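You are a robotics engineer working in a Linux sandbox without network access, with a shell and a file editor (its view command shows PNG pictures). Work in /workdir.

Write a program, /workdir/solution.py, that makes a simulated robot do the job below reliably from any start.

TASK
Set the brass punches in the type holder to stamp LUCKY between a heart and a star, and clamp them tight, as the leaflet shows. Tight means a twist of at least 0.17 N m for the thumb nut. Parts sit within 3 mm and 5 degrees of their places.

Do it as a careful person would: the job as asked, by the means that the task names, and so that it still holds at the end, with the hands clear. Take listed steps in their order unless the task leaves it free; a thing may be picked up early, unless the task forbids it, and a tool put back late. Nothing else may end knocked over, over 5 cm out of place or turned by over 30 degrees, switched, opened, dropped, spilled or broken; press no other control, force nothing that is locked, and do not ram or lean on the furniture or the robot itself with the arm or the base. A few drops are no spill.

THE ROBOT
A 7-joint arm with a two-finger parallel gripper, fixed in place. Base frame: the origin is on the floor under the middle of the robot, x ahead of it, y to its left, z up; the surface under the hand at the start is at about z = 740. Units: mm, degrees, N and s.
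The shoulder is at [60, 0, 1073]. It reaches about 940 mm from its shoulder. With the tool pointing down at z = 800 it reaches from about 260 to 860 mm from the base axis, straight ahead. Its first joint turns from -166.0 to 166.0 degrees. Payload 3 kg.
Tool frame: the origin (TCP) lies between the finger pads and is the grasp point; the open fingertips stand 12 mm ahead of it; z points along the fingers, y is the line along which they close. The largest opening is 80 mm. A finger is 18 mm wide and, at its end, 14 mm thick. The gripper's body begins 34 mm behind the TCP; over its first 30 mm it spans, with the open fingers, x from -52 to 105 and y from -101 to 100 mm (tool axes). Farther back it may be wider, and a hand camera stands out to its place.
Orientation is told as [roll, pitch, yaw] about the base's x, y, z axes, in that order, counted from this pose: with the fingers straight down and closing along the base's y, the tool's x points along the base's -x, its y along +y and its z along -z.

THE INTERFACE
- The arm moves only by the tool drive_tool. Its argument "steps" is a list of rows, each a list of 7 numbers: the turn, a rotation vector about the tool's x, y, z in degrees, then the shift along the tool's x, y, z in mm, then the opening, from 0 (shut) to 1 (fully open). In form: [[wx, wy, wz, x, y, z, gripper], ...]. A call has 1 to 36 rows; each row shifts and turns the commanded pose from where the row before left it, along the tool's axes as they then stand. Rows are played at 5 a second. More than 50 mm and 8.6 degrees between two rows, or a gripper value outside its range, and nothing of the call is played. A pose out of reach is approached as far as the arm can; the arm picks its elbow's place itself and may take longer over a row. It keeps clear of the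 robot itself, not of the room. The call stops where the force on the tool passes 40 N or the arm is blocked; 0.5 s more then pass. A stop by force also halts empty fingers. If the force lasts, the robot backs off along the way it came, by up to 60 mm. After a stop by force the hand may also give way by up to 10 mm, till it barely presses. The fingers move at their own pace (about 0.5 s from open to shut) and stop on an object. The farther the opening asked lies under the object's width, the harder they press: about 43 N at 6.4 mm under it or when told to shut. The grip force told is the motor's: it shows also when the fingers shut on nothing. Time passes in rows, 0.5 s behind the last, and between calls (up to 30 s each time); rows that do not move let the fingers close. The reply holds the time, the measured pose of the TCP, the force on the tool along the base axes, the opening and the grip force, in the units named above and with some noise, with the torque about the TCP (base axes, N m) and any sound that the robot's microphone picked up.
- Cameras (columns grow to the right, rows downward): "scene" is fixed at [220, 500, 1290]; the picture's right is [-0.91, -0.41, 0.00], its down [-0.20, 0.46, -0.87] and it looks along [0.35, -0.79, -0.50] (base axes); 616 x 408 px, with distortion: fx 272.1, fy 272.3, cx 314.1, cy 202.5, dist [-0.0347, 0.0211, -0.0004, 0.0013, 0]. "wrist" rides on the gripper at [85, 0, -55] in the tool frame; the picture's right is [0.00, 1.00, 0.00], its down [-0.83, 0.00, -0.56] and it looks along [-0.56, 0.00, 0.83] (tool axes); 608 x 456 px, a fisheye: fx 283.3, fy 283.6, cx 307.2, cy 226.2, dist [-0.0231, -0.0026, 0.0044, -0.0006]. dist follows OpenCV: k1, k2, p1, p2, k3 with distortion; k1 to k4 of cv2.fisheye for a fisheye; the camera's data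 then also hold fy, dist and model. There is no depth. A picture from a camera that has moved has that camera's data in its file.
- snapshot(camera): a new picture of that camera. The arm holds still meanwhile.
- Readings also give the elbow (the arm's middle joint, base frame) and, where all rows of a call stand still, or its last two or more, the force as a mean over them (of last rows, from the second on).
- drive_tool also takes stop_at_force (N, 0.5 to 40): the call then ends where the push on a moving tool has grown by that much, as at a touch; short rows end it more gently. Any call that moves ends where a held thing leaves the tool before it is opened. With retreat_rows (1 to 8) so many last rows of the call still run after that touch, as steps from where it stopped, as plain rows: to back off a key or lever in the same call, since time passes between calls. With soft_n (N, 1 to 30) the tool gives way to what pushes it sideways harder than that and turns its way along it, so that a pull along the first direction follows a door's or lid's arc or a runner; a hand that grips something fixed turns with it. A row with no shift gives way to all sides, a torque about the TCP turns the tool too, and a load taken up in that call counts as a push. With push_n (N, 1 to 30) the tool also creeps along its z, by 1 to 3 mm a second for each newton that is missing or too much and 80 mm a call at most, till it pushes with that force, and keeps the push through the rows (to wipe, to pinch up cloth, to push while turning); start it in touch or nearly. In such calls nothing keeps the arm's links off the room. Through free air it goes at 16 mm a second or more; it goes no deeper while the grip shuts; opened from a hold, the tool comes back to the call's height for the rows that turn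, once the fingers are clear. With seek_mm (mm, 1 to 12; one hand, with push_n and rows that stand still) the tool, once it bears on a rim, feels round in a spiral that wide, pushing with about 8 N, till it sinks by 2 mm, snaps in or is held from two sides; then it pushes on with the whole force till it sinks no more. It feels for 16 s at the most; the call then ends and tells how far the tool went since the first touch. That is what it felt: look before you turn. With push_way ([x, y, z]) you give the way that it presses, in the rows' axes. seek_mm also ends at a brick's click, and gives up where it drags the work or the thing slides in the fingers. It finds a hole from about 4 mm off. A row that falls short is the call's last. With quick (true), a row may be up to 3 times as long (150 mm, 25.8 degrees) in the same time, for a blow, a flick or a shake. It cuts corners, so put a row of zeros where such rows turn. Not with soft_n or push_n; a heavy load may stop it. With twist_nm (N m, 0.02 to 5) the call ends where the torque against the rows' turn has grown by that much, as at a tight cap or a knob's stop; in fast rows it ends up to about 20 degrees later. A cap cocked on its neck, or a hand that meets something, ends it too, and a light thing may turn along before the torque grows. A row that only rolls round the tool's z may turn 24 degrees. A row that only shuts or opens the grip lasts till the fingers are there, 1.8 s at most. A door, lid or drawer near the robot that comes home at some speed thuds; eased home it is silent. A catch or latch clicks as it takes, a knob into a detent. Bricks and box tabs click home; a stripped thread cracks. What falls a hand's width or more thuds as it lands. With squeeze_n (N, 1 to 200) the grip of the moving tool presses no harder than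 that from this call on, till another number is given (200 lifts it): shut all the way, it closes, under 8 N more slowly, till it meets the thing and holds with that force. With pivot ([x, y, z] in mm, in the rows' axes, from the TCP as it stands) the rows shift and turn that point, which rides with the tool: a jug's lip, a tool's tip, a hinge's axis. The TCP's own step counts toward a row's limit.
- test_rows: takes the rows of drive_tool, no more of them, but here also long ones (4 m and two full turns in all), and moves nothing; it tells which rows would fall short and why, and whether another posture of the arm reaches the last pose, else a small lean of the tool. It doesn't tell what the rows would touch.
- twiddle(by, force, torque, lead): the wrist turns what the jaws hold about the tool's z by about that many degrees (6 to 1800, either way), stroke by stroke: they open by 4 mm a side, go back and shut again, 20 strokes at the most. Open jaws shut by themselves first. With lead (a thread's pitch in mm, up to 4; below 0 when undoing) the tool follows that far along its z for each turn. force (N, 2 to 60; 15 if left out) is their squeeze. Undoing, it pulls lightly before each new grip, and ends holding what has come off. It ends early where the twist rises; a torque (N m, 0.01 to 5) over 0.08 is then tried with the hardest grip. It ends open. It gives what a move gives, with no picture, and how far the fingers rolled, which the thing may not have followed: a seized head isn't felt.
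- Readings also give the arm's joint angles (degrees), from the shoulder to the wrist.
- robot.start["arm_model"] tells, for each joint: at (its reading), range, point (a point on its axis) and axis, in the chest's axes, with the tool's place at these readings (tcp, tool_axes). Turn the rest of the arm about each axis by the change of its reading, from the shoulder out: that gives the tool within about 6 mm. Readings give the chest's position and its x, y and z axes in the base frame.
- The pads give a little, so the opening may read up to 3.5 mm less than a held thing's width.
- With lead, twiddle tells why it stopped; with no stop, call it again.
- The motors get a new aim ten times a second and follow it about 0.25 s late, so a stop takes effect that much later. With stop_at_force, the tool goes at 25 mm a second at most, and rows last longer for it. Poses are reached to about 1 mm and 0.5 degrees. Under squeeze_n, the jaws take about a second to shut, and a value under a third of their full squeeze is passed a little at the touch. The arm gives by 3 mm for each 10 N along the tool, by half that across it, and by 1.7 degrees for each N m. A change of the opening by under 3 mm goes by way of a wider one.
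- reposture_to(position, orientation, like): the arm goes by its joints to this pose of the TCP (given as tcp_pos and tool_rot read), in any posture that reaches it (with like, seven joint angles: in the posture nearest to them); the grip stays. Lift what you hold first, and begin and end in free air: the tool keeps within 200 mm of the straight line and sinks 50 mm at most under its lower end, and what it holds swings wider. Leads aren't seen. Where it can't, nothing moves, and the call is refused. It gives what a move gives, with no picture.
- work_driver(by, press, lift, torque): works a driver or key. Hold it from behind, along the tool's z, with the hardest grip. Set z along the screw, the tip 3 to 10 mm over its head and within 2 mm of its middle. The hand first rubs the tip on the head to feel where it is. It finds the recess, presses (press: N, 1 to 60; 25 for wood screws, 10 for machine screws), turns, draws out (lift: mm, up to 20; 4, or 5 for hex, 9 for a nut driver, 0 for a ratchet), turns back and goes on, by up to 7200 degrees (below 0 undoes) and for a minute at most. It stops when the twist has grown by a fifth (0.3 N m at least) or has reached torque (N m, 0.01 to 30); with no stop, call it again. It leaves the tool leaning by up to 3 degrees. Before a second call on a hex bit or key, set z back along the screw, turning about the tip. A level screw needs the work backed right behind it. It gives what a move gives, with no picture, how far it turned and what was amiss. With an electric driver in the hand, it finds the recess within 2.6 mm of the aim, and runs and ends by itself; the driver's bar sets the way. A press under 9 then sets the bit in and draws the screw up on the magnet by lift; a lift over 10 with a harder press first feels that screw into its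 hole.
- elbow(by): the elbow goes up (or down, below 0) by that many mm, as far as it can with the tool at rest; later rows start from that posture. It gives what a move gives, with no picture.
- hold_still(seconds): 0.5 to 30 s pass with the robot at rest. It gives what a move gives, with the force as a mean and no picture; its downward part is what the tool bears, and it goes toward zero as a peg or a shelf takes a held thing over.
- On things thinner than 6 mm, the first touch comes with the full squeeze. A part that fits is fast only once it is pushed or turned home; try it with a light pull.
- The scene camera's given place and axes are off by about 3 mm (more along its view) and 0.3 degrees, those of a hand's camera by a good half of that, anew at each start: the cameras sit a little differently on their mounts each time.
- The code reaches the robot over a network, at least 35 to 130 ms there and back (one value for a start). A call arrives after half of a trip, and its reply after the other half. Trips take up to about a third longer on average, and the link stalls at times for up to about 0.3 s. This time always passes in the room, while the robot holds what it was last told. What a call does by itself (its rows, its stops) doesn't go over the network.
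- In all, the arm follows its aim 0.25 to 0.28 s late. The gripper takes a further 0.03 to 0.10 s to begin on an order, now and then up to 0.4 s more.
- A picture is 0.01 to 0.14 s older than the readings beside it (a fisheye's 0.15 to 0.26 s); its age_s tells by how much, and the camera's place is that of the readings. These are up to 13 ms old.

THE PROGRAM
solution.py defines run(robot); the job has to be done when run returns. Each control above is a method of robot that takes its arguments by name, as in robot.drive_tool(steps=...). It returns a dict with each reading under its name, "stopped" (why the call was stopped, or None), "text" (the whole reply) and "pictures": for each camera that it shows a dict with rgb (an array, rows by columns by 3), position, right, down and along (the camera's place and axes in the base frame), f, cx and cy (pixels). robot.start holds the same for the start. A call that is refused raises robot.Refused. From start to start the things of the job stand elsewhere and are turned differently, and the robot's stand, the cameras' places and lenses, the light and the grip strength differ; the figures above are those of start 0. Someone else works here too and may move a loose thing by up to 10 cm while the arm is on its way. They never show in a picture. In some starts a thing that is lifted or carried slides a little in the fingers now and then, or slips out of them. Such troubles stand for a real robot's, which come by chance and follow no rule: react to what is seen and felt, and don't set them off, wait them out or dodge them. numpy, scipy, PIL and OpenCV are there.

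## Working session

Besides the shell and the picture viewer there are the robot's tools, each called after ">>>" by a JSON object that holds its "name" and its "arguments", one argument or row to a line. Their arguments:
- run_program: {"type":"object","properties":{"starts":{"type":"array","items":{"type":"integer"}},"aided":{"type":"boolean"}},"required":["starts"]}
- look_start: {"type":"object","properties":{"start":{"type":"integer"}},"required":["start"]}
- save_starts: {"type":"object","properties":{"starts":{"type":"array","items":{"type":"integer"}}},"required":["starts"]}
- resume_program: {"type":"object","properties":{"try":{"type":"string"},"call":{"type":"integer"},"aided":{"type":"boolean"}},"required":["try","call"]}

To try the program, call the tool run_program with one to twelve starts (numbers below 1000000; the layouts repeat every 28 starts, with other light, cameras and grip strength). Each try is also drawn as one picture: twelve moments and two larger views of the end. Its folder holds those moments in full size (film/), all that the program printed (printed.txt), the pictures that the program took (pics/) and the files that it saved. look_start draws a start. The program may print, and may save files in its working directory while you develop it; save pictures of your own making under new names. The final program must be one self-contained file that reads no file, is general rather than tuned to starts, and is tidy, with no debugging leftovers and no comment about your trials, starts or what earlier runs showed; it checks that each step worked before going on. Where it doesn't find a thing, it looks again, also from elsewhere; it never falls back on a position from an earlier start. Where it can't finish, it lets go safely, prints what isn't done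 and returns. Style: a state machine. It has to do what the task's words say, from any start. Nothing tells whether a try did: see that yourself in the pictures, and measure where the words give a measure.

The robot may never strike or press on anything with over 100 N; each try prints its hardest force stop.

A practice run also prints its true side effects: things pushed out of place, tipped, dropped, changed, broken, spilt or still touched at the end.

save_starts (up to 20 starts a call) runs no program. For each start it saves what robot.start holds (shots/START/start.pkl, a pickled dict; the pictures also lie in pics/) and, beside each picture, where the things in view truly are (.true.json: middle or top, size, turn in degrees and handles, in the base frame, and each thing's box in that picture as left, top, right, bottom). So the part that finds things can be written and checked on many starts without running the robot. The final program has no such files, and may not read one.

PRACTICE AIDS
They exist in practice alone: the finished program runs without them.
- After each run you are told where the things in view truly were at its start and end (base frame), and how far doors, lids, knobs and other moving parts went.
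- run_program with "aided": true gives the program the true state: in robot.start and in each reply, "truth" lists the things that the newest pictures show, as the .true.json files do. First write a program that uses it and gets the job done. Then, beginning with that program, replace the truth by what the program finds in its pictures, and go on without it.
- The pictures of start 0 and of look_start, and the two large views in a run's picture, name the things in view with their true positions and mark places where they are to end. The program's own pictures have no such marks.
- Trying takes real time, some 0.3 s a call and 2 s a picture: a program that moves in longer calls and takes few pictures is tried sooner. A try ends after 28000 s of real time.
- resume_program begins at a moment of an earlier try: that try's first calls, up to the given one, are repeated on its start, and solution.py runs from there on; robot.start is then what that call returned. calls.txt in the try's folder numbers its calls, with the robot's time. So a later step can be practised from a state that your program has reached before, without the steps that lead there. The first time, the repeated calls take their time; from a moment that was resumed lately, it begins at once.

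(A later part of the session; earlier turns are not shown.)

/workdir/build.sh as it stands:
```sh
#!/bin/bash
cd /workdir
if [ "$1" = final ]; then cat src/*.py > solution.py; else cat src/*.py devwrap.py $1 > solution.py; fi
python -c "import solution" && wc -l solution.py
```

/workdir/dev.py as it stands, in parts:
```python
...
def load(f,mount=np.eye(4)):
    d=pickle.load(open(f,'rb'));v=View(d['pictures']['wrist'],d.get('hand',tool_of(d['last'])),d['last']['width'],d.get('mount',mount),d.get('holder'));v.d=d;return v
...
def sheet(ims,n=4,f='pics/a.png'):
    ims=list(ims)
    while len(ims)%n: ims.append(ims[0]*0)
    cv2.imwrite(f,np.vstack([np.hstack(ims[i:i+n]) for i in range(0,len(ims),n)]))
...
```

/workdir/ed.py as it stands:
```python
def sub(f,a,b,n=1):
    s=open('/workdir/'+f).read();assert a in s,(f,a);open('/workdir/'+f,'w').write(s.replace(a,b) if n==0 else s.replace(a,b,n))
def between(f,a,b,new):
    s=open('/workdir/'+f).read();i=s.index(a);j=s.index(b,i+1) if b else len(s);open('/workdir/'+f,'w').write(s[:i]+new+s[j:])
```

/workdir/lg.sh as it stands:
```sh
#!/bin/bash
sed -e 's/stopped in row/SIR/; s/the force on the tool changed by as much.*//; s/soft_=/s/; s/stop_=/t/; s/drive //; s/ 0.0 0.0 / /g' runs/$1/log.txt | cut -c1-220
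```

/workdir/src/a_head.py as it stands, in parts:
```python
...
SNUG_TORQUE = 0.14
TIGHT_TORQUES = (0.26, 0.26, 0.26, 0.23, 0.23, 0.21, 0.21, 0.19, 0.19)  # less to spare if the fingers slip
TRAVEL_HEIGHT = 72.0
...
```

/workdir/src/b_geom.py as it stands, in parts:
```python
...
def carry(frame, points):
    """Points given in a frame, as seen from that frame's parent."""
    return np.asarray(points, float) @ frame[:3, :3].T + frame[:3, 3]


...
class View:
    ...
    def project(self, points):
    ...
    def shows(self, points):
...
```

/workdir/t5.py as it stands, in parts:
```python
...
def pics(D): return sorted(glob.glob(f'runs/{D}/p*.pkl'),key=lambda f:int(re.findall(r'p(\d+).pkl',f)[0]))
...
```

>>> {"name": "resume_program", "arguments": {
  "try": "015_start3",
  "call": 367,
  "aided": true
}}

```text
start 3: the program ran to its end; ended at 950 s after 203 calls; force stops 0; side effects: none; picture: runs/023_start3/film.png
truly, at the start (base frame, mm): star punch middle [408.0, 722.0, 756.0], turned -50.0 degrees; letter y punch middle [481.0, 651.0, 756.0], turned 139.0 degrees; letter k punch middle [320.0, 720.0, 756.0], turned 173.0 degrees; letter c punch middle [518.0, 615.0, 756.0], turned -134.0 degrees; letter u punch middle [442.0, 611.0, 756.0], turned 46.0 degrees; letter l punch middle [371.0, 757.0, 756.0], turned 136.0 degrees; heart punch middle [405.0, 646.0, 756.0], turned -40.0 degrees; keeper plate middle [665.0, 417.0, 754.0], turned -22.0 degrees; thumb nut middle [377.0, 573.0, 747.0], turned -125.0 degrees; thumb nut middle [398.0, 368.0, 747.0], turned -158.0 degrees
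truly, at the end (base frame, mm): star punch middle [341.0, 537.0, 760.0], turned -45.0 degrees; letter y punch middle [352.0, 525.0, 760.0], turned -45.0 degrees; letter k punch middle [364.0, 514.0, 760.0], turned -45.0 degrees; letter c punch middle [375.0, 503.0, 760.0], turned -45.0 degrees; letter u punch middle [387.0, 491.0, 760.0], turned -45.0 degrees; letter l punch middle [398.0, 479.0, 760.0], turned -45.0 degrees; heart punch middle [410.0, 468.0, 760.0], turned -45.0 degrees; keeper plate middle [375.0, 502.0, 762.0], turned -45.0 degrees; thumb nut middle [319.0, 559.0, 772.0], turned 24.0 degrees; thumb nut middle [398.0, 368.0, 747.0], turned -158.0 degrees; type holder middle [375.0, 502.0, 756.0], turned -45.0 degrees; letter v punch middle [369.0, 682.0, 756.0], turned 136.0 degrees; type tray middle [425.0, 666.0, 745.0], turned -44.0 degrees; letter j punch middle [479.0, 575.0, 756.0], turned -49.0 degrees; letter t punch middle [444.0, 686.0, 756.0], turned 46.0 degrees; leaflet middle [576.0, 788.0, 873.0], turned -42.0 degrees
rate 3 93
0.03 [(1, 17, 0.07, 75), (1, 3, -0.01, 72), (1, 2, -0.02, 70)]
0.05 [(1, 12, 0.01, 58), (1, 2, 0.0, 56), (1, 2, -0.02, 55)]
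0.08 [(1, 5, 0.07, 50), (1, 2, -0.02, 48), (1, 2, -0.04, 46)]
0.11 [(1, 3, -0.03, 43), (1, 1, -0.02, 42), (1, 1, -0.07, 41)]
0.14 [(1, 3, -0.09, 38), (1, 2, 0.07, 37), (1, 1, -0.09, 35)]
0.17 [(1, 2, -0.05, 32), (1, 0, -0.1, 30), (1, 0, -0.1, 26)]
0.2 [(1, 1, -0.15, 23), (1, 1, -0.19, 22), (1, 1, -0.16, 21)]
0.23 [(1, 1, -0.14, 21), (1, 1, -0.12, 20), (1, 12, -0.16, 20)]
0.26 [(1, 2, -0.15, 19), (1, 14, -0.15, 19), (1, 14, -0.15, 19)]
0.3 [(1, 16, -0.16, 19), (1, 16, -0.12, 19), (1, 16, -0.11, 18)]
rate 1 62
0.03 [(1, 0, -0.02, 61), (1, 0, -0.01, 61), (1, 0, -0.02, 61)]
0.05 [(1, 4, -0.03, 57), (1, 1, -0.03, 56), (1, 1, -0.05, 55)]
0.08 [(1, 7, 0.01, 49), (1, 1, -0.06, 48), (1, 1, -0.05, 47)]
0.11 [(1, 3, -0.09, 44), (1, 1, -0.03, 43), (1, 1, -0.08, 42)]
0.14 [(1, 3, -0.09, 39), (1, 1, -0.03, 38), (1, 1, -0.04, 38)]
0.17 [(1, 3, -0.04, 35), (1, 1, -0.13, 34), (1, 1, -0.06, 33)]
0.2 [(1, 1, -0.14, 33), (1, 1, -0.11, 32), (1, 1, -0.15, 31)]
0.23 [(1, 1, -0.13, 30), (1, 1, -0.18, 29), (1, 1, -0.03, 28)]
0.26 [(1, 1, -0.1, 27), (1, 1, -0.22, 27), (1, 1, -0.16, 26)]
0.3 [(1, 1, -0.14, 25), (1, 1, -0.05, 24), (1, 1, -0.12, 24)]
clock 949.5
```

```bash
cd /workdir && python - <<'E'
from ed import *
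sub('src/a_head.py','(0.26, 0.26, 0.26, 0.23, 0.23, 0.21, 0.21, 0.19, 0.19)','(0.3, 0.3, 0.26, 0.26, 0.23, 0.23, 0.2, 0.2, 0.2)')
E
./build.sh
```

```text
1615 solution.py
```

>>> {"name": "run_program", "arguments": {
  "starts": [4,7,8,9,12,16,18,20,21,23],
  "aided": true
}}

```text
start 4: the program ran to its end; ended at 836 s after 387 calls; force stops 0; side effects: none; picture: runs/024_start4/film.png
truly, at the start (base frame, mm): star punch middle [388.0, 723.0, 756.0], turned 47.0 degrees; letter y punch middle [458.0, 630.0, 756.0], turned 138.0 degrees; letter k punch middle [310.0, 699.0, 756.0], turned -45.0 degrees; letter c punch middle [509.0, 605.0, 756.0], turned -81.0 degrees; letter u punch middle [418.0, 591.0, 756.0], turned 45.0 degrees; letter l punch middle [350.0, 739.0, 756.0], turned 135.0 degrees; heart punch middle [395.0, 642.0, 756.0], turned 128.0 degrees; keeper plate middle [638.0, 472.0, 754.0], turned -41.0 degrees; thumb nut middle [349.0, 404.0, 747.0], turned -48.0 degrees; thumb nut middle [509.0, 365.0, 747.0], turned 135.0 degrees; type holder middle [375.0, 502.0, 756.0], turned -45.0 degrees; letter j punch middle [454.0, 555.0, 756.0], turned -50.0 degrees; keeper rest middle [638.0, 472.0, 746.0], turned -41.0 degrees; type tray middle [402.0, 647.0, 745.0], turned -45.0 degrees; letter v punch middle [346.0, 663.0, 756.0], turned 135.0 degrees
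truly, at the end (base frame, mm): star punch middle [341.0, 536.0, 760.0], turned -45.0 degrees; letter y punch middle [352.0, 524.0, 760.0], turned -45.0 degrees; letter k punch middle [363.0, 513.0, 760.0], turned -45.0 degrees; letter c punch middle [375.0, 502.0, 760.0], turned -45.0 degrees; letter u punch middle [386.0, 490.0, 760.0], turned -45.0 degrees; letter l punch middle [398.0, 479.0, 760.0], turned -45.0 degrees; heart punch middle [409.0, 467.0, 760.0], turned -45.0 degrees; keeper plate middle [375.0, 502.0, 762.0], turned -45.0 degrees; thumb nut middle [431.0, 445.0, 772.0], turned 77.0 degrees; thumb nut middle [318.0, 558.0, 772.0], turned -63.0 degrees; letter j punch middle [454.0, 555.0, 756.0], turned -50.0 degrees; type holder middle [375.0, 501.0, 756.0], turned -45.0 degrees; letter t punch middle [422.0, 666.0, 756.0], turned 45.0 degrees; type tray middle [402.0, 647.0, 745.0], turned -45.0 degrees; letter v punch middle [346.0, 663.0, 756.0], turned 135.0 degrees; keeper rest middle [638.0, 472.0, 746.0], turned -41.0 degrees
[call 387 pic 87] The row is set and both nuts are tight.
clock 836.0

start 7: the program ran to its end; ended at 860 s after 388 calls; force stops 0; side effects: none; picture: runs/024_start7/film.png
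truly, at the start (base frame, mm): star punch middle [324.0, 791.0, 756.0], turned -121.0 degrees; letter y punch middle [386.0, 716.0, 756.0], turned 141.0 degrees; letter k punch middle [235.0, 777.0, 756.0], turned -42.0 degrees; letter c punch middle [435.0, 683.0, 756.0], turned -114.0 degrees; letter u punch middle [348.0, 675.0, 756.0], turned 48.0 degrees; letter l punch middle [272.0, 819.0, 756.0], turned 138.0 degrees; heart punch middle [310.0, 709.0, 756.0], turned -38.0 degrees; keeper plate middle [572.0, 542.0, 754.0], turned -52.0 degrees; thumb nut middle [385.0, 364.0, 747.0], turned 171.0 degrees; thumb nut middle [436.0, 575.0, 747.0], turned -118.0 degrees; type holder middle [304.0, 573.0, 756.0], turned -45.0 degrees; letter j punch middle [386.0, 641.0, 756.0], turned -47.0 degrees; letter v punch middle [272.0, 743.0, 756.0], turned 138.0 degrees; type tray middle [329.0, 730.0, 745.0], turned -42.0 degrees; letter t punch middle [348.0, 750.0, 756.0], turned 48.0 degrees; keeper rest middle [572.0, 542.0, 746.0], turned -52.0 degrees
truly, at the end (base frame, mm): star punch middle [270.0, 607.0, 760.0], turned -45.0 degrees; letter y punch middle [281.0, 596.0, 760.0], turned -45.0 degrees; letter k punch middle [292.0, 585.0, 760.0], turned -45.0 degrees; letter c punch middle [304.0, 573.0, 760.0], turned -46.0 degrees; letter u punch middle [315.0, 562.0, 760.0], turned -46.0 degrees; letter l punch middle [326.0, 551.0, 760.0], turned -46.0 degrees; heart punch middle [338.0, 539.0, 760.0], turned -45.0 degrees; keeper plate middle [304.0, 573.0, 762.0], turned -45.0 degrees; thumb nut middle [248.0, 630.0, 772.0], turned 159.0 degrees; thumb nut middle [360.0, 516.0, 772.0], turned 25.0 degrees; letter j punch middle [386.0, 641.0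, 756.0], turned -47.0 degrees; type holder middle [304.0, 573.0, 756.0], turned -45.0 degrees; letter t punch middle [348.0, 750.0, 756.0], turned 48.0 degrees; type tray middle [329.0, 730.0, 745.0], turned -42.0 degrees; letter v punch middle [272.0, 743.0, 756.0], turned 138.0 degrees; leaflet middle [558.0, 778.0, 873.0], turned -45.0 degrees
[call 288 pic 72] left nut, approach: it doesn't lie as it seemed to
[call 388 pic 92] The row is set and both nuts are tight.
clock 859.5

start 8: the program ran to its end; ended at 814 s after 343 calls; force stops 0; side effects: none; picture: runs/024_start8/film.png
truly, at the start (base frame, mm): star punch middle [430.0, 716.0, 756.0], turned 77.0 degrees; letter y punch middle [488.0, 641.0, 756.0], turned 138.0 degrees; letter k punch middle [340.0, 710.0, 756.0], turned -45.0 degrees; letter c punch middle [524.0, 604.0, 756.0], turned -135.0 degrees; letter u punch middle [448.0, 601.0, 756.0], turned 45.0 degrees; letter l punch middle [396.0, 741.0, 756.0], turned -81.0 degrees; heart punch middle [412.0, 637.0, 756.0], turned -41.0 degrees; keeper plate middle [646.0, 497.0, 754.0], turned -51.0 degrees; thumb nut middle [617.0, 279.0, 747.0], turned -62.0 degrees; thumb nut middle [550.0, 356.0, 747.0], turned -143.0 degrees; type holder middle [375.0, 502.0, 756.0], turned -45.0 degrees; letter j punch middle [484.0, 565.0, 756.0], turned -50.0 degrees; letter v punch middle [376.0, 674.0, 756.0], turned 135.0 degrees; type tray middle [432.0, 657.0, 745.0], turned -45.0 degrees; letter t punch middle [452.0, 677.0, 756.0], turned 45.0 degrees; keeper rest middle [646.0, 497.0, 746.0], turned -51.0 degrees
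truly, at the end (base frame, mm): star punch middle [340.0, 537.0, 760.0], turned -45.0 degrees; letter y punch middle [352.0, 525.0, 760.0], turned -45.0 degrees; letter k punch middle [363.0, 514.0, 760.0], turned -45.0 degrees; letter c punch middle [374.0, 503.0, 760.0], turned -45.0 degrees; letter u punch middle [385.0, 491.0, 760.0], turned -45.0 degrees; letter l punch middle [397.0, 479.0, 760.0], turned -45.0 degrees; heart punch middle [408.0, 468.0, 760.0], turned -45.0 degrees; keeper plate middle [374.0, 503.0, 762.0], turned -45.0 degrees; thumb nut middle [318.0, 559.0, 772.0], turned 115.0 degrees; thumb nut middle [431.0, 445.0, 772.0], turned 2.0 degrees; type holder middle [374.0, 502.0, 756.0], turned -45.0 degrees; letter j punch middle [484.0, 565.0, 756.0], turned -50.0 degrees; type tray middle [432.0, 657.0, 745.0], turned -45.0 degrees; letter t punch middle [452.0, 677.0, 756.0], turned 45.0 degrees; letter v punch middle [376.0, 674.0, 756.0], turned 135.0 degrees; keeper rest middle [646.0, 497.0, 746.0], turned -51.0 degrees
[call 343 pic 76] The row is set and both nuts are tight.
clock 813.5

start 9: the program ran to its end; ended at 771 s after 331 calls; force stops 0; side effects: none; picture: runs/024_start9/film.png
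truly, at the start (base frame, mm): star punch middle [765.0, 366.0, 756.0], turned -95.0 degrees; letter y punch middle [749.0, 273.0, 756.0], turned -164.0 degrees; letter k punch middle [709.0, 416.0, 756.0], turned -89.0 degrees; letter c punch middle [767.0, 213.0, 756.0], turned -179.0 degrees; letter u punch middle [711.0, 263.0, 756.0], turned 1.0 degrees; letter l punch middle [765.0, 417.0, 756.0], turned 91.0 degrees; heart punch middle [710.0, 314.0, 756.0], turned -85.0 degrees; keeper plate middle [740.0, -38.0, 754.0], turned -87.0 degrees; thumb nut middle [653.0, 101.0, 747.0], turned 66.0 degrees; thumb nut middle [562.0, -1.0, 747.0], turned -13.0 degrees; type holder middle [570.0, 190.0, 756.0], turned -90.0 degrees; keeper rest middle [740.0, -38.0, 746.0], turned -87.0 degrees; letter j punch middle [711.0, 212.0, 756.0], turned -94.0 degrees
truly, at the end (base frame, mm): star punch middle [570.0, 238.0, 760.0], turned -90.0 degrees; letter y punch middle [570.0, 222.0, 760.0], turned -90.0 degrees; letter k punch middle [570.0, 206.0, 760.0], turned -90.0 degrees; letter c punch middle [570.0, 190.0, 760.0], turned -90.0 degrees; letter u punch middle [570.0, 174.0, 760.0], turned -90.0 degrees; letter l punch middle [569.0, 158.0, 760.0], turned -90.0 degrees; heart punch middle [569.0, 142.0, 760.0], turned -90.0 degrees; keeper plate middle [570.0, 189.0, 762.0], turned -90.0 degrees; thumb nut middle [570.0, 110.0, 772.0], turned -152.0 degrees; thumb nut middle [570.0, 270.0, 772.0], turned 162.0 degrees; type holder middle [570.0, 190.0, 756.0], turned -90.0 degrees; letter j punch middle [711.0, 212.0, 756.0], turned -94.0 degrees; type tray middle [738.0, 314.0, 745.0], turned -89.0 degrees; letter t punch middle [766.0, 315.0, 756.0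], turned 1.0 degrees; letter v punch middle [709.0, 365.0, 756.0], turned 91.0 degrees; leaflet middle [919.0, 190.0, 873.0], turned -90.0 degrees
[call 331 pic 76] The row is set and both nuts are tight.
clock 771.0

start 12: the program ran to its end; ended at 783 s after 349 calls; force stops 0; side effects: none; picture: runs/024_start12/film.png
truly, at the start (base frame, mm): star punch middle [453.0, 703.0, 756.0], turned -44.0 degrees; letter y punch middle [534.0, 641.0, 756.0], turned 145.0 degrees; letter k punch middle [379.0, 690.0, 756.0], turned -38.0 degrees; letter c punch middle [574.0, 609.0, 756.0], turned -128.0 degrees; letter u punch middle [499.0, 596.0, 756.0], turned 52.0 degrees; letter l punch middle [427.0, 746.0, 756.0], turned 25.0 degrees; heart punch middle [459.0, 628.0, 756.0], turned -34.0 degrees; keeper plate middle [734.0, 411.0, 754.0], turned -63.0 degrees; thumb nut middle [576.0, 343.0, 747.0], turned -64.0 degrees; thumb nut middle [614.0, 510.0, 747.0], turned -58.0 degrees; type holder middle [445.0, 502.0, 756.0], turned -45.0 degrees; letter v punch middle [419.0, 659.0, 756.0], turned 142.0 degrees
truly, at the end (base frame, mm): star punch middle [411.0, 536.0, 760.0], turned -45.0 degrees; letter y punch middle [422.0, 525.0, 760.0], turned -45.0 degrees; letter k punch middle [434.0, 513.0, 760.0], turned -45.0 degrees; letter c punch middle [445.0, 502.0, 760.0], turned -45.0 degrees; letter u punch middle [457.0, 491.0, 760.0], turned -45.0 degrees; letter l punch middle [468.0, 479.0, 760.0], turned -45.0 degrees; heart punch middle [479.0, 467.0, 760.0], turned -45.0 degrees; keeper plate middle [445.0, 501.0, 762.0], turned -45.0 degrees; thumb nut middle [502.0, 445.0, 772.0], turned 76.0 degrees;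 thumb nut middle [389.0, 559.0, 772.0], turned -95.0 degrees; letter j punch middle [540.0, 565.0, 756.0], turned -43.0 degrees; type holder middle [445.0, 502.0, 756.0], turned -45.0 degrees; type tray middle [476.0, 650.0, 745.0], turned -38.0 degrees; letter t punch middle [493.0, 672.0, 756.0], turned 52.0 degrees; letter v punch middle [419.0, 659.0, 756.0], turned 142.0 degrees; leaflet middle [666.0, 764.0, 873.0], turned -49.0 degrees
[call 253 pic 62] left nut, approach: it doesn't lie as it seemed to
[call 349 pic 81] The row is set and both nuts are tight.
clock 783.3

start 16: the program ran to its end; ended at 786 s after 351 calls; force stops 0; side effects: none; picture: runs/024_start16/film.png
truly, at the start (base frame, mm): star punch middle [400.0, 706.0, 756.0], turned -53.0 degrees; letter y punch middle [485.0, 632.0, 756.0], turned 47.0 degrees; letter k punch middle [325.0, 705.0, 756.0], turned -47.0 degrees; letter c punch middle [505.0, 594.0, 756.0], turned -137.0 degrees; letter u punch middle [429.0, 593.0, 756.0], turned 43.0 degrees; letter l punch middle [365.0, 743.0, 756.0], turned 133.0 degrees; heart punch middle [394.0, 630.0, 756.0], turned -43.0 degrees; keeper plate middle [607.0, 452.0, 754.0], turned -55.0 degrees; thumb nut middle [565.0, 279.0, 747.0], turned -33.0 degrees; thumb nut middle [555.0, 204.0, 747.0], turned -13.0 degrees; type holder middle [445.0, 431.0, 756.0], turned -45.0 degrees
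truly, at the end (base frame, mm): star punch middle [411.0, 466.0, 760.0], turned -45.0 degrees; letter y punch middle [422.0, 455.0, 760.0], turned -45.0 degrees; letter k punch middle [434.0, 443.0, 760.0], turned -45.0 degrees; letter c punch middle [445.0, 432.0, 760.0], turned -45.0 degrees; letter u punch middle [456.0, 421.0, 760.0], turned -45.0 degrees; letter l punch middle [468.0, 409.0, 760.0], turned -45.0 degrees; heart punch middle [479.0, 398.0, 760.0], turned -45.0 degrees; keeper plate middle [445.0, 431.0, 762.0], turned -45.0 degrees; thumb nut middle [502.0, 375.0, 772.0], turned 108.0 degrees; thumb nut middle [389.0, 488.0, 772.0], turned 144.0 degrees; type holder middle [445.0, 432.0, 756.0], turned -45.0 degrees; letter j punch middle [464.0, 556.0, 756.0], turned -52.0 degrees; keeper rest middle [607.0, 452.0, 746.0], turned -55.0 degrees; leaflet middle [691.0, 643.0, 873.0], turned -43.0 degrees; letter t punch middle [435.0, 669.0, 756.0], turned 43.0 degrees; type tray middle [415.0, 650.0, 745.0], turned -47.0 degrees
[call 173 pic 43] L, approach: it doesn't lie as it seemed to
[call 351 pic 82] The row is set and both nuts are tight.
clock 785.7

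start 18: the program ran to its end; ended at 850 s after 376 calls; force stops 0; side effects: none; picture: runs/024_start18/film.png
truly, at the start (base frame, mm): star punch middle [482.0, 643.0, 756.0], turned -47.0 degrees; letter y punch middle [559.0, 577.0, 756.0], turned 142.0 degrees; letter k punch middle [419.0, 630.0, 756.0], turned 161.0 degrees; letter c punch middle [598.0, 544.0, 756.0], turned -131.0 degrees; letter u punch middle [523.0, 534.0, 756.0], turned 49.0 degrees; letter l punch middle [443.0, 676.0, 756.0], turned 139.0 degrees; heart punch middle [484.0, 567.0, 756.0], turned -37.0 degrees; keeper plate middle [733.0, 374.0, 754.0], turned -44.0 degrees; thumb nut middle [659.0, 489.0, 747.0], turned -162.0 degrees; thumb nut middle [547.0, 295.0, 747.0], turned -88.0 degrees
truly, at the end (base frame, mm): star punch middle [411.0, 466.0, 760.0], turned -45.0 degrees; letter y punch middle [423.0, 455.0, 760.0], turned -46.0 degrees; letter k punch middle [434.0, 443.0, 760.0], turned -46.0 degrees; letter c punch middle [445.0, 432.0, 760.0], turned -46.0 degrees; letter u punch middle [456.0, 420.0, 760.0], turned -46.0 degrees; letter l punch middle [468.0, 409.0, 760.0], turned -45.0 degrees; heart punch middle [480.0, 397.0, 760.0], turned -45.0 degrees; keeper plate middle [445.0, 431.0, 762.0], turned -46.0 degrees; thumb nut middle [389.0, 488.0, 772.0], turned -12.0 degrees; thumb nut middle [502.0, 375.0, 772.0], turned 31.0 degrees; type holder middle [445.0, 432.0, 756.0], turned -45.0 degrees; letter j punch middle [562.0, 501.0, 756.0], turned -46.0 degrees; type tray middle [502.0, 589.0, 745.0], turned -41.0 degrees; letter v punch middle [445.0, 601.0, 756.0], turned 139.0 degrees; letter t punch middle [521.0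, 610.0, 756.0], turned 49.0 degrees; leaflet middle [679.0, 696.0, 873.0], turned -45.0 degrees
[call 69 pic 19] Y, pick: the fingers are empty
[call 376 pic 84] The row is set and both nuts are tight.
clock 849.7

start 20: the program ran to its end; ended at 737 s after 332 calls; force stops 0; side effects: none; picture: runs/024_start20/film.png
truly, at the start (base frame, mm): star punch middle [405.0, 702.0, 756.0], turned -54.0 degrees; letter y punch middle [452.0, 622.0, 756.0], turned -135.0 degrees; letter k punch middle [329.0, 703.0, 756.0], turned -48.0 degrees; letter c punch middle [502.0, 571.0, 756.0], turned -159.0 degrees; letter u punch middle [431.0, 588.0, 756.0], turned 42.0 degrees; letter l punch middle [370.0, 728.0, 756.0], turned -170.0 degrees; heart punch middle [383.0, 629.0, 756.0], turned 36.0 degrees; keeper plate middle [623.0, 490.0, 754.0], turned -43.0 degrees; thumb nut middle [578.0, 368.0, 747.0], turned -169.0 degrees; thumb nut middle [492.0, 378.0, 747.0], turned 16.0 degrees; type holder middle [375.0, 502.0, 756.0], turned -45.0 degrees; letter j punch middle [465.0, 550.0, 756.0], turned -53.0 degrees; letter v punch middle [363.0, 664.0, 756.0], turned 132.0 degrees; type tray middle [418.0, 645.0, 745.0], turned -48.0 degrees; letter t punch middle [439.0, 664.0, 756.0], turned 42.0 degrees
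truly, at the end (base frame, mm): star punch middle [340.0, 536.0, 760.0], turned -45.0 degrees; letter y punch middle [352.0, 525.0, 760.0], turned -45.0 degrees; letter k punch middle [363.0, 514.0, 760.0], turned -45.0 degrees; letter c punch middle [374.0, 502.0, 760.0], turned -45.0 degrees; letter u punch middle [386.0, 491.0, 760.0], turned -46.0 degrees; letter l punch middle [397.0, 479.0, 760.0], turned -45.0 degrees; heart punch middle [409.0, 467.0, 760.0], turned -45.0 degrees; keeper plate middle [375.0, 501.0, 762.0], turned -45.0 degrees; thumb nut middle [318.0, 558.0, 772.0], turned -2.0 degrees; thumb nut middle [431.0, 445.0, 772.0], turned 152.0 degrees; letter j punch middle [465.0, 550.0, 756.0], turned -53.0 degrees; type holder middle [375.0, 502.0, 756.0], turned -45.0 degrees; letter t punch middle [439.0, 664.0, 756.0], turned 42.0 degrees; type tray middle [418.0, 645.0, 745.0], turned -48.0 degrees; letter v punch middle [363.0, 664.0, 756.0], turned 132.0 degrees; keeper rest middle [623.0, 490.0, 746.0], turned -43.0 degrees
[call 332 pic 75] The row is set and both nuts are tight.
clock 737.1

start 21: the program ran to its end; ended at 765 s after 345 calls; force stops 0; side effects: none; picture: runs/024_start21/film.png
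truly, at the start (base frame, mm): star punch middle [439.0, 681.0, 756.0], turned -50.0 degrees; letter y punch middle [512.0, 610.0, 756.0], turned 139.0 degrees; letter k punch middle [364.0, 677.0, 756.0], turned -44.0 degrees; letter c punch middle [549.0, 590.0, 756.0], turned 6.0 degrees; letter u punch middle [462.0, 557.0, 756.0], turned 61.0 degrees; letter l punch middle [403.0, 717.0, 756.0], turned 136.0 degrees; heart punch middle [437.0, 606.0, 756.0], turned -40.0 degrees; keeper plate middle [703.0, 393.0, 754.0], turned -42.0 degrees; thumb nut middle [557.0, 355.0, 747.0], turned -51.0 degrees; thumb nut middle [630.0, 529.0, 747.0], turned -83.0 degrees; type holder middle [410.0, 467.0, 756.0], turned -45.0 degrees; letter v punch middle [400.0, 641.0, 756.0], turned 136.0 degrees
truly, at the end (base frame, mm): star punch middle [375.0, 501.0, 760.0], turned -45.0 degrees; letter y punch middle [387.0, 490.0, 760.0], turned -45.0 degrees; letter k punch middle [398.0, 478.0, 760.0], turned -45.0 degrees; letter c punch middle [409.0, 467.0, 760.0], turned -45.0 degrees; letter u punch middle [421.0, 456.0, 760.0], turned -45.0 degrees; letter l punch middle [432.0, 444.0, 760.0], turned -45.0 degrees; heart punch middle [443.0, 433.0, 760.0], turned -45.0 degrees; keeper plate middle [410.0, 467.0, 762.0], turned -45.0 degrees; thumb nut middle [466.0, 410.0, 772.0], turned 82.0 degrees; thumb nut middle [353.0, 523.0, 772.0], turned 90.0 degrees; letter j punch middle [510.0, 534.0, 756.0], turned -49.0 degrees; type holder middle [410.0, 467.0, 756.0], turned -45.0 degrees; type tray middle [456.0, 626.0, 745.0], turned -44.0 degrees; letter t punch middle [476.0, 646.0, 756.0], turned 46.0 degrees; letter v punch middle [400.0, 641.0, 756.0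], turned 136.0 degrees; leaflet middle [693.0, 668.0, 873.0], turned -43.0 degrees
[call 345 pic 78] The row is set and both nuts are tight.
clock 764.9

start 23: the program ran to its end; ended at 739 s after 328 calls; force stops 0; side effects: none; picture: runs/024_start23/film.png
truly, at the start (base frame, mm): star punch middle [724.0, 222.0, 756.0], turned -83.0 degrees; letter y punch middle [760.0, 122.0, 756.0], turned -23.0 degrees; letter k punch middle [658.0, 260.0, 756.0], turned -77.0 degrees; letter c punch middle [757.0, 73.0, 756.0], turned -167.0 degrees; letter u punch middle [691.0, 110.0, 756.0], turned 13.0 degrees; letter l punch middle [713.0, 272.0, 756.0], turned 103.0 degrees; heart punch middle [665.0, 168.0, 756.0], turned -170.0 degrees; keeper plate middle [733.0, -152.0, 754.0], turned -89.0 degrees; thumb nut middle [676.0, -30.0, 747.0], turned 85.0 degrees; thumb nut middle [636.0, -96.0, 747.0], turned -138.0 degrees; type holder middle [570.0, 90.0, 756.0], turned -90.0 degrees; letter j punch middle [703.0, 61.0, 756.0], turned -82.0 degrees; letter v punch middle [669.0, 210.0, 756.0], turned 103.0 degrees; type tray middle [708.0, 166.0, 745.0], turned -77.0 degrees; letter t punch middle [735.0, 173.0, 756.0], turned 13.0 degrees; keeper rest middle [733.0, -152.0, 746.0], turned -89.0 degrees
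truly, at the end (base frame, mm): star punch middle [570.0, 138.0, 760.0], turned -90.0 degrees; letter y punch middle [570.0, 122.0, 760.0], turned -90.0 degrees; letter k punch middle [570.0, 106.0, 760.0], turned -90.0 degrees; letter c punch middle [570.0, 90.0, 760.0], turned -90.0 degrees; letter u punch middle [570.0, 74.0, 760.0], turned -90.0 degrees; letter l punch middle [570.0, 58.0, 760.0], turned -90.0 degrees; heart punch middle [570.0, 42.0, 760.0], turned -90.0 degrees; keeper plate middle [569.0, 89.0, 762.0], turned -90.0 degrees; thumb nut middle [570.0, 170.0, 772.0], turned -118.0 degrees; thumb nut middle [570.0, 10.0, 772.0], turned 13.0 degrees; type holder middle [570.0, 90.0, 756.0], turned -90.0 degrees; letter j punch middle [703.0, 61.0, 756.0], turned -82.0 degrees; letter v punch middle [669.0, 210.0, 756.0], turned 103.0 degrees; type tray middle [708.0, 166.0, 745.0], turned -77.0 degrees; letter t punch middle [735.0, 173.0, 756.0], turned 13.0 degrees; leaflet middle [919.0, 90.0, 873.0], turned -90.0 degrees
[call 328 pic 75] The row is set and both nuts are tight.
clock 739.1
```

```bash
cd /workdir; cat leaf.py | head -40; cat cx.sh; ./cx.sh 024_start7 288 8 14 | cut -c1-190;  ./cx.sh 024_start12 253 8 14 | cut -c1-190; ./cx.sh 024_start16 173 6 8 | cut -c1-190
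```

```text
from lib0 import *
D='runs/004_start0/'
o=np.array([826,11,740.]);a=np.radians(-91);ex=np.array([np.cos(a),np.sin(a),0]);n=np.array([-np.sin(a),np.cos(a),0])
t=np.radians(28);up=n*np.sin(t)+np.array([0,0,np.cos(t)])
def rect(c,u0,u1,v0,v1,res):
    U,V=np.meshgrid(np.arange(u0,u1,res),np.arange(v1,v0,-res))
    uv=project(c,o+U[...,None]*ex+V[...,None]*up).astype(np.float32)
    return cv2.remap(c['rgb'],uv[...,0],uv[...,1],cv2.INTER_CUBIC)[...,::-1]
L=lambda i:pickle.load(open(D+f'leaf{i}.pkl','rb'))['pictures']['wrist']
r=.22
top=np.hstack([rect(L(1),-215,0,170,310,r),rect(L(0),0,215,170,310,r)])
mid=np.hstack([rect(L(2),-215,0,85,180,r),rect(L(3),0,215,85,180,r)])
cv2.imwrite('pics/leaf_a.png',np.vstack([top,mid]))
r=.14
b=[rect(L(i),u-60,u+60,-5,100,r) for i,u in ((7,-157),(6,-52),(5,52),(4,157))]
cv2.imwrite('pics/leaf_b.png',np.vstack([np.hstack(b[:2]),np.hstack(b[2:])]))
#!/bin/bash
./lg.sh $1 | grep -B${3:-10} -A${4:-3} "#$2 " | grep -v ' 1  -> ' | sed -e 's/ T \[[^]]*\]//; s/  */ /g; s/squee=45.0//' | cut -c1-150
== approach left nut
 plan_grasp (0.0s): [204.8 -90.1 19.5 80.2] w 23.0 cost 0.0 open 35.0
 #283 431.7 2 -> [204.7 -90.7 73.2 0.1 0.0 80.3] F [-0.7 -0.4 0.3] w 34.4 0.0 
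 #285 pic p71 true [204.3 -89.6 6.8 -144.0] tilt 0 true [91.2 95.7 6.8 -73.0] tilt 0
 measure (0.1s): [204.8 -90.0 0.0 90.2] fits 0.87 0.71
 #286 435.3 10 s10.0 t8.0 -> [204.9 -89.4 33.7 0.1 0.1 80.2] F [-0. -1. 0.] w 34.4 0.1 
 #288 pic p72 true [173.2 -31.6 6.8 -144.0] tilt 0 true [91.2 95.7 6.8 -73.0] tilt 0
!! left nut, approach: it doesn't lie as it seemed to
== recover left nut
 #289 437.9 4  -> [204.9 -89.4 33.8 0.1 0.1 80.2] F [ 0.1 -0. -0.3] w 46.6 0.0 
 #290 439.3 4 -> [204.7 -89.7 72.3 0.1 0.0 80.2] F [-1.2 -0.2 0.2] w 46.6 0.1 
== locate left nut
 #291 440.4 2 -> [208.0 -71.5 100.3 -0.3 -0.3 80.3] F [0.6 0.1 0. ] w 79.8 0.0 
 #293 pic p73 true [173.2 -31.6 6.8 -144.0] tilt 0 true [91.2 95.7 6.8 -73.0] tilt 0
 study (0.3s): V J T left nut | [173.8 -31.6 0.0 90.2]
 #294 444.0 9 -> [154.4 -37.5 84.5 -0.1 -0.2 16.0] F [-0.4 -0.1 -0.3] w 79.8 0.0 
 #296 pic p74 true [173.2 -31.6 6.8 -144.0] tilt 0 true [91.2 95.7 6.8 -73.0] tilt 0
 #297 449.0 17 -> [187.8 -45.6 84.0 0.0 0.2 136.3] F [ 0.1 -0.9 0.3] w 79.8 0.0 
 #248 364.1 8 -> [116.3 143.1 99.9 -0.1 0.3 83.5] F [-0.1 -0.3 -0.9] w 80.1 0.1 
 #250 pic p61 true [205.1 -20.8 6.7 -19.0] tilt 0 true [113.8 124.1 6.7 -13.0] tilt 0
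 study (0.3s): T V J left nut | [114.2 125.2 0.0 90.1]
== approach left nut
 plan_grasp (0.1s): [114.2 125.2 19.5 80.1] w 23.0 cost 0.0 open 35.0
 #251 366.3 2 -> [114.7 125.7 72.7 -0.1 0.0 80.2] F [ 0.4 -0.1 0.6] w 34.9 0.1 
 #253 pic p62 true [205.1 -20.8 6.7 -19.0] tilt 0 true [149.2 63.3 6.7 -42.0] tilt 0
!! left nut, approach: it doesn't lie as it seemed to
== recover left nut
 #254 368.9 4  -> [114.1 125.8 72.4 -0.1 0.1 80.3] F [-0. -0.1 0. ] w 47.0 0.1 
== locate left nut
 #255 370.1 2 -> [117.5 144.3 99.2 -0.1 0.2 80.3] F [0.6 0.5 0.3] w 79.9 0.2 
 #257 pic p63 true [205.1 -20.8 6.7 -19.0] tilt 0 true [149.2 63.3 6.7 -42.0] tilt 0
 study (0.3s): T V J left nut | [148.9 64.1 0.0 90.1]
 #258 374.0 11 -> [128.5 62.7 84.6 0.5 0.2 4.3] F [-0.4 0.1 0.1] w 79.9 0.1 
 #260 pic p64 true [205.1 -20.8 6.7 -19.0] tilt 0 true [149.2 63.3 6.7 -42.0] tilt 0
 #261 379.0 17 -> [160.4 47.2 84.4 -0.1 0.0 124.5] F [-0.4 0.7 -0.8] w 79.9 0.1 
 #263 pic p65 true [205.1 -20.8 6.7 -19.0] tilt 0 true [149.2 63.3 6.7 -42.0] tilt 0
 #168 246.4 10 -> [-275.1 159.9 71.7 -4.0 -4.8 178.0] F [-0.7 0.6 -0.4] w 31.6 0.0 
 #170 pic p42 true [-276.6 162.4 15.9 178.0] tilt 0
 measure (0.1s): [-277.2 163.6 4.0 178.1] fits 0.86 0.95
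 #171 249.4 7 s10.0 t8.0 -> [-278.3 162.3 44.7 -3.8 -5.2 178.2] F [-0.4 -1.3 -0.3] w 31.6 0.1 
 #173 pic p43 true [-205.2 170.2 15.9 154.0] tilt 0
!! L, approach: it doesn't lie as it seemed to
== recover L
 #174 252.0 4  -> [-278.2 162.4 44.8 -3.8 -5.2 178.2] F [-0.1 -0.2 0.1] w 43.7 0.0 
 #175 253.2 3 -> [-277.8 161.3 71.3 -3.8 -5.2 178.2] F [-0.4 -0. 0.9] w 43.7 0.0 
== locate L
 #176 255.6 9 -> [-287.7 146.2 99.6 0.0 0.2 -122.2] F [ 0.6 -1.1 -0.2] w 79.9 0.2 
 #178 pic p44 true [-205.2 170.2 15.9 154.0] tilt 0
```

```bash
cd /workdir && for f in runs/024*/log.txt; do echo $f $(grep "twist=" $f | sed -E 's/.*twist=([0-9.]+).* w [0-9.]+ ([0-9.]+) ?(stopped in row [0-9]+)?.*/\1:\2:\3/; s/stopped in row //'); done; cat dev.py t5.py s1.py
```

```text
runs/024_start12/log.txt 0.3:40.6:9 0.3:40.4:9 0.3:41.4:11 0.3:41.2:9
runs/024_start16/log.txt 0.3:32.3:9 0.3:31.9:9 0.3:32.0:12 0.3:31.7:10
runs/024_start18/log.txt 0.3:24.3: 0.3:23.8: 0.26:24.4:16 0.26:24.1:16 0.3:23.7: 0.3:24.6: 0.26:24.2:27 0.26:23.7:17
runs/024_start20/log.txt 0.3:41.6:9 0.3:41.8:9 0.3:42.0:12 0.3:42.0:9
runs/024_start21/log.txt 0.3:41.2:9 0.3:40.9:9 0.3:41.3:11 0.3:41.0:10
runs/024_start23/log.txt 0.3:37.4:10 0.3:37.1:9 0.3:37.3:13 0.3:37.4:9
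runs/024_start4/log.txt 0.3:39.0:10 0.3:38.8:9 0.3:39.5:12 0.3:39.4:9
runs/024_start7/log.txt 0.3:44.0:10 0.3:43.7:9 0.3:43.8:11 0.3:44.1:9
runs/024_start8/log.txt 0.3:23.5: 0.3:22.2: 0.26:23.5:17 0.26:23.3:17 0.3:22.9: 0.3:23.1: 0.26:22.9:9 0.26:23.4:10
runs/024_start9/log.txt 0.3:41.8:9 0.3:41.6:9 0.3:41.7:13 0.3:41.9:9
import glob,pickle,sys,time
exec(''.join(open(f).read() for f in sorted(glob.glob('/workdir/src/*.py'))))
np.set_printoptions(precision=2,suppress=True,linewidth=170)
def tool_of(L): return pose(*L['tcp_pos'],*L['tool_rot'])
def load(f,mount=np.eye(4)):
    d=pickle.load(open(f,'rb'));v=View(d['pictures']['wrist'],d.get('hand',tool_of(d['last'])),d['last']['width'],d.get('mount',mount),d.get('holder'));v.d=d;return v
def six(T): return np.r_[T[:3,3],Rotation.from_matrix(T[:3,:3]).as_euler('xyz',degrees=True)]
def draw(v,model,T,half=50,zoom=4,label=''):
    m=EdgeMatch(v,model,T,2);px=v.project(carry(T,m.edges.points))
    c=np.round(v.project(carry(T,[0,0,12]))).astype(int)
    M=np.array([[zoom,0,-(c[0]-half)*zoom],[0,zoom,-(c[1]-half)*zoom]],float)
    im=cv2.warpAffine(np.clip(255*(v.rgb/255)**.75,0,255).astype(np.uint8)[...,::-1].copy(),M,(int(2*half*zoom),)*2,flags=cv2.INTER_CUBIC)
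    for p,ok in zip(px,m.agrees(T)>.5):
        cv2.circle(im,tuple(np.round((p-c+half)*zoom).astype(int)),1,(0,255,0) if ok else (0,0,255),-1)
    cv2.putText(im,label,(4,16),0,.55,(255,255,0),1)
    return im
def sheet(ims,n=4,f='pics/a.png'):
    ims=list(ims)
    while len(ims)%n: ims.append(ims[0]*0)
    cv2.imwrite(f,np.vstack([np.hstack(ims[i:i+n]) for i in range(0,len(ims),n)]))
def middle_of(p): return bounds_of(p).mean(0)
exec(open('dev.py').read())
import re
def key(p): return {'keeper': 'keeper plate', 'star': 'star punch', 'heart': 'heart punch'}.get(p, 'thumb nut' if 'nut' in p else f'letter {p.lower()} punch')
def pics(D): return sorted(glob.glob(f'runs/{D}/p*.pkl'),key=lambda f:int(re.findall(r'p(\d+).pkl',f)[0]))
if __name__=='__main__':
  for D in sys.argv[1:]:
    rows=[];prev=None
    for f in pics(D):
        d=pickle.load(open(f,'rb'))
        if d['held'] is None: prev=None;continue
        v=load(f);p=d['part'];m=model_of(p)
        ts=[(inverse(v.hand)@pose(*t['centre'],yaw=t['yaw']),t['tilt']) for t in d['truth'] if t['name']==key(p)]
        if not ts: continue
        t,tilt=min(ts,key=lambda t:np.linalg.norm(t[0][:3,3]))
        g=v.hand@d['held'];c=[0,0,11.7 if p in ROW else 7 if p in NUTS else 2.5]
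        a,qa=refine([v],m,g,(1,1,0,0,0,0));b,qb=refine([v],m,a,(3,1,3,1,6,1),(6,4,2))
        ea,eb=[carry(inverse(v.hand)@k,c)-t[:3,3] for k in (a,b)]
        rows.append((p in ROW,*ea,qa,*eb,qb,six(inverse(g)@b)[4]))
        if qa<.72 or abs(ea).max()>1.8: print(f[5:],p,'true',t[:3,3],tilt,'tight',ea,round(qa,2),'free',eb,six(inverse(g)@b)[3:],round(qb,2))
    r=np.array([x[1:] for x in rows if x[0] and x[4]>.6]);print(D,'mean',r.mean(0),'sd',r.std(0))
exec(open('t5.py').read().split("if __name__")[0])
import ast
def samples():
    out=[]
    for D in sorted(glob.glob('runs/*/log.txt')):
        for l in open(D):
            if l.startswith('SAMPLE'):
                p,n,t=ast.literal_eval(l[7:]);out.append((D[:-8],p,n,t))
    return out
def crop(v,P,half=55,zoom=2.2,label=''):
    c=np.round(v.project(np.array(P,float))).astype(int)
    M=np.array([[zoom,0,-(c[0]-half)*zoom],[0,zoom,-(c[1]-half)*zoom]],float)
    im=cv2.warpAffine(np.clip(255*(v.rgb/255)**.75,0,255).astype(np.uint8)[...,::-1].copy(),M,(int(2*half*zoom),)*2,flags=cv2.INTER_CUBIC)
    cv2.putText(im,label,(4,16),0,.5,(255,255,0),1);return im
if __name__=='__main__':
    ims=[]
    for D,p,n,t in [s for s in samples() if s[1]!='keeper'][int(sys.argv[1]):int(sys.argv[2])]:
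        for k in range(3): ims.append(crop(load(f'{D}/p{n+k}.pkl'),t['centre'],label=f"{D[-2:]} {p} {t['tilt']}"))
    sheet(ims,6)
```

```bash
cd /workdir && cat > lf2.py <<'E'
exec(open('t5.py').read().split("if __name__")[0])
ims=[]
for D in ['024_start4','024_start7','024_start9','024_start16','024_start18','024_start23']:
    f=pics(D);d=pickle.load(open(f[-1],'rb'));L=d['leaflet']
    best=None
    for g in f:
        v=load(g);U,V=np.meshgrid(np.arange(-215,215,.8),np.arange(310,-5,-.8))
        P=carry(L,np.stack([U,V,0*U],-1));s=v.shows(P[::20,::20]).mean()
        if best is None or s>best[0]: best=s,v,P
    s,v,P=best;uv=v.project(P).astype(np.float32)
    im=cv2.remap(v.rgb.astype(np.uint8),uv[...,0],uv[...,1],cv2.INTER_CUBIC)[...,::-1].copy();cv2.putText(im,D,(4,16),0,.5,(0,0,255),1);ims.append(im)
sheet(ims,3)
E
python lf2.py; ls shots | head -30; ls runs/024_start4/film
```

```text
0
1
10
11
12
13
14
15
16
17
18
19
2
20
21
22
23
24
25
26
27
3
4
5
6
7
8
9
00_0s.png
01_34s.png
02_60s.png
03_96s.png
04_125s.png
05_185s.png
06_231s.png
07_324s.png
08_400s.png
09_609s.png
10_723s.png
11_836s.png
```

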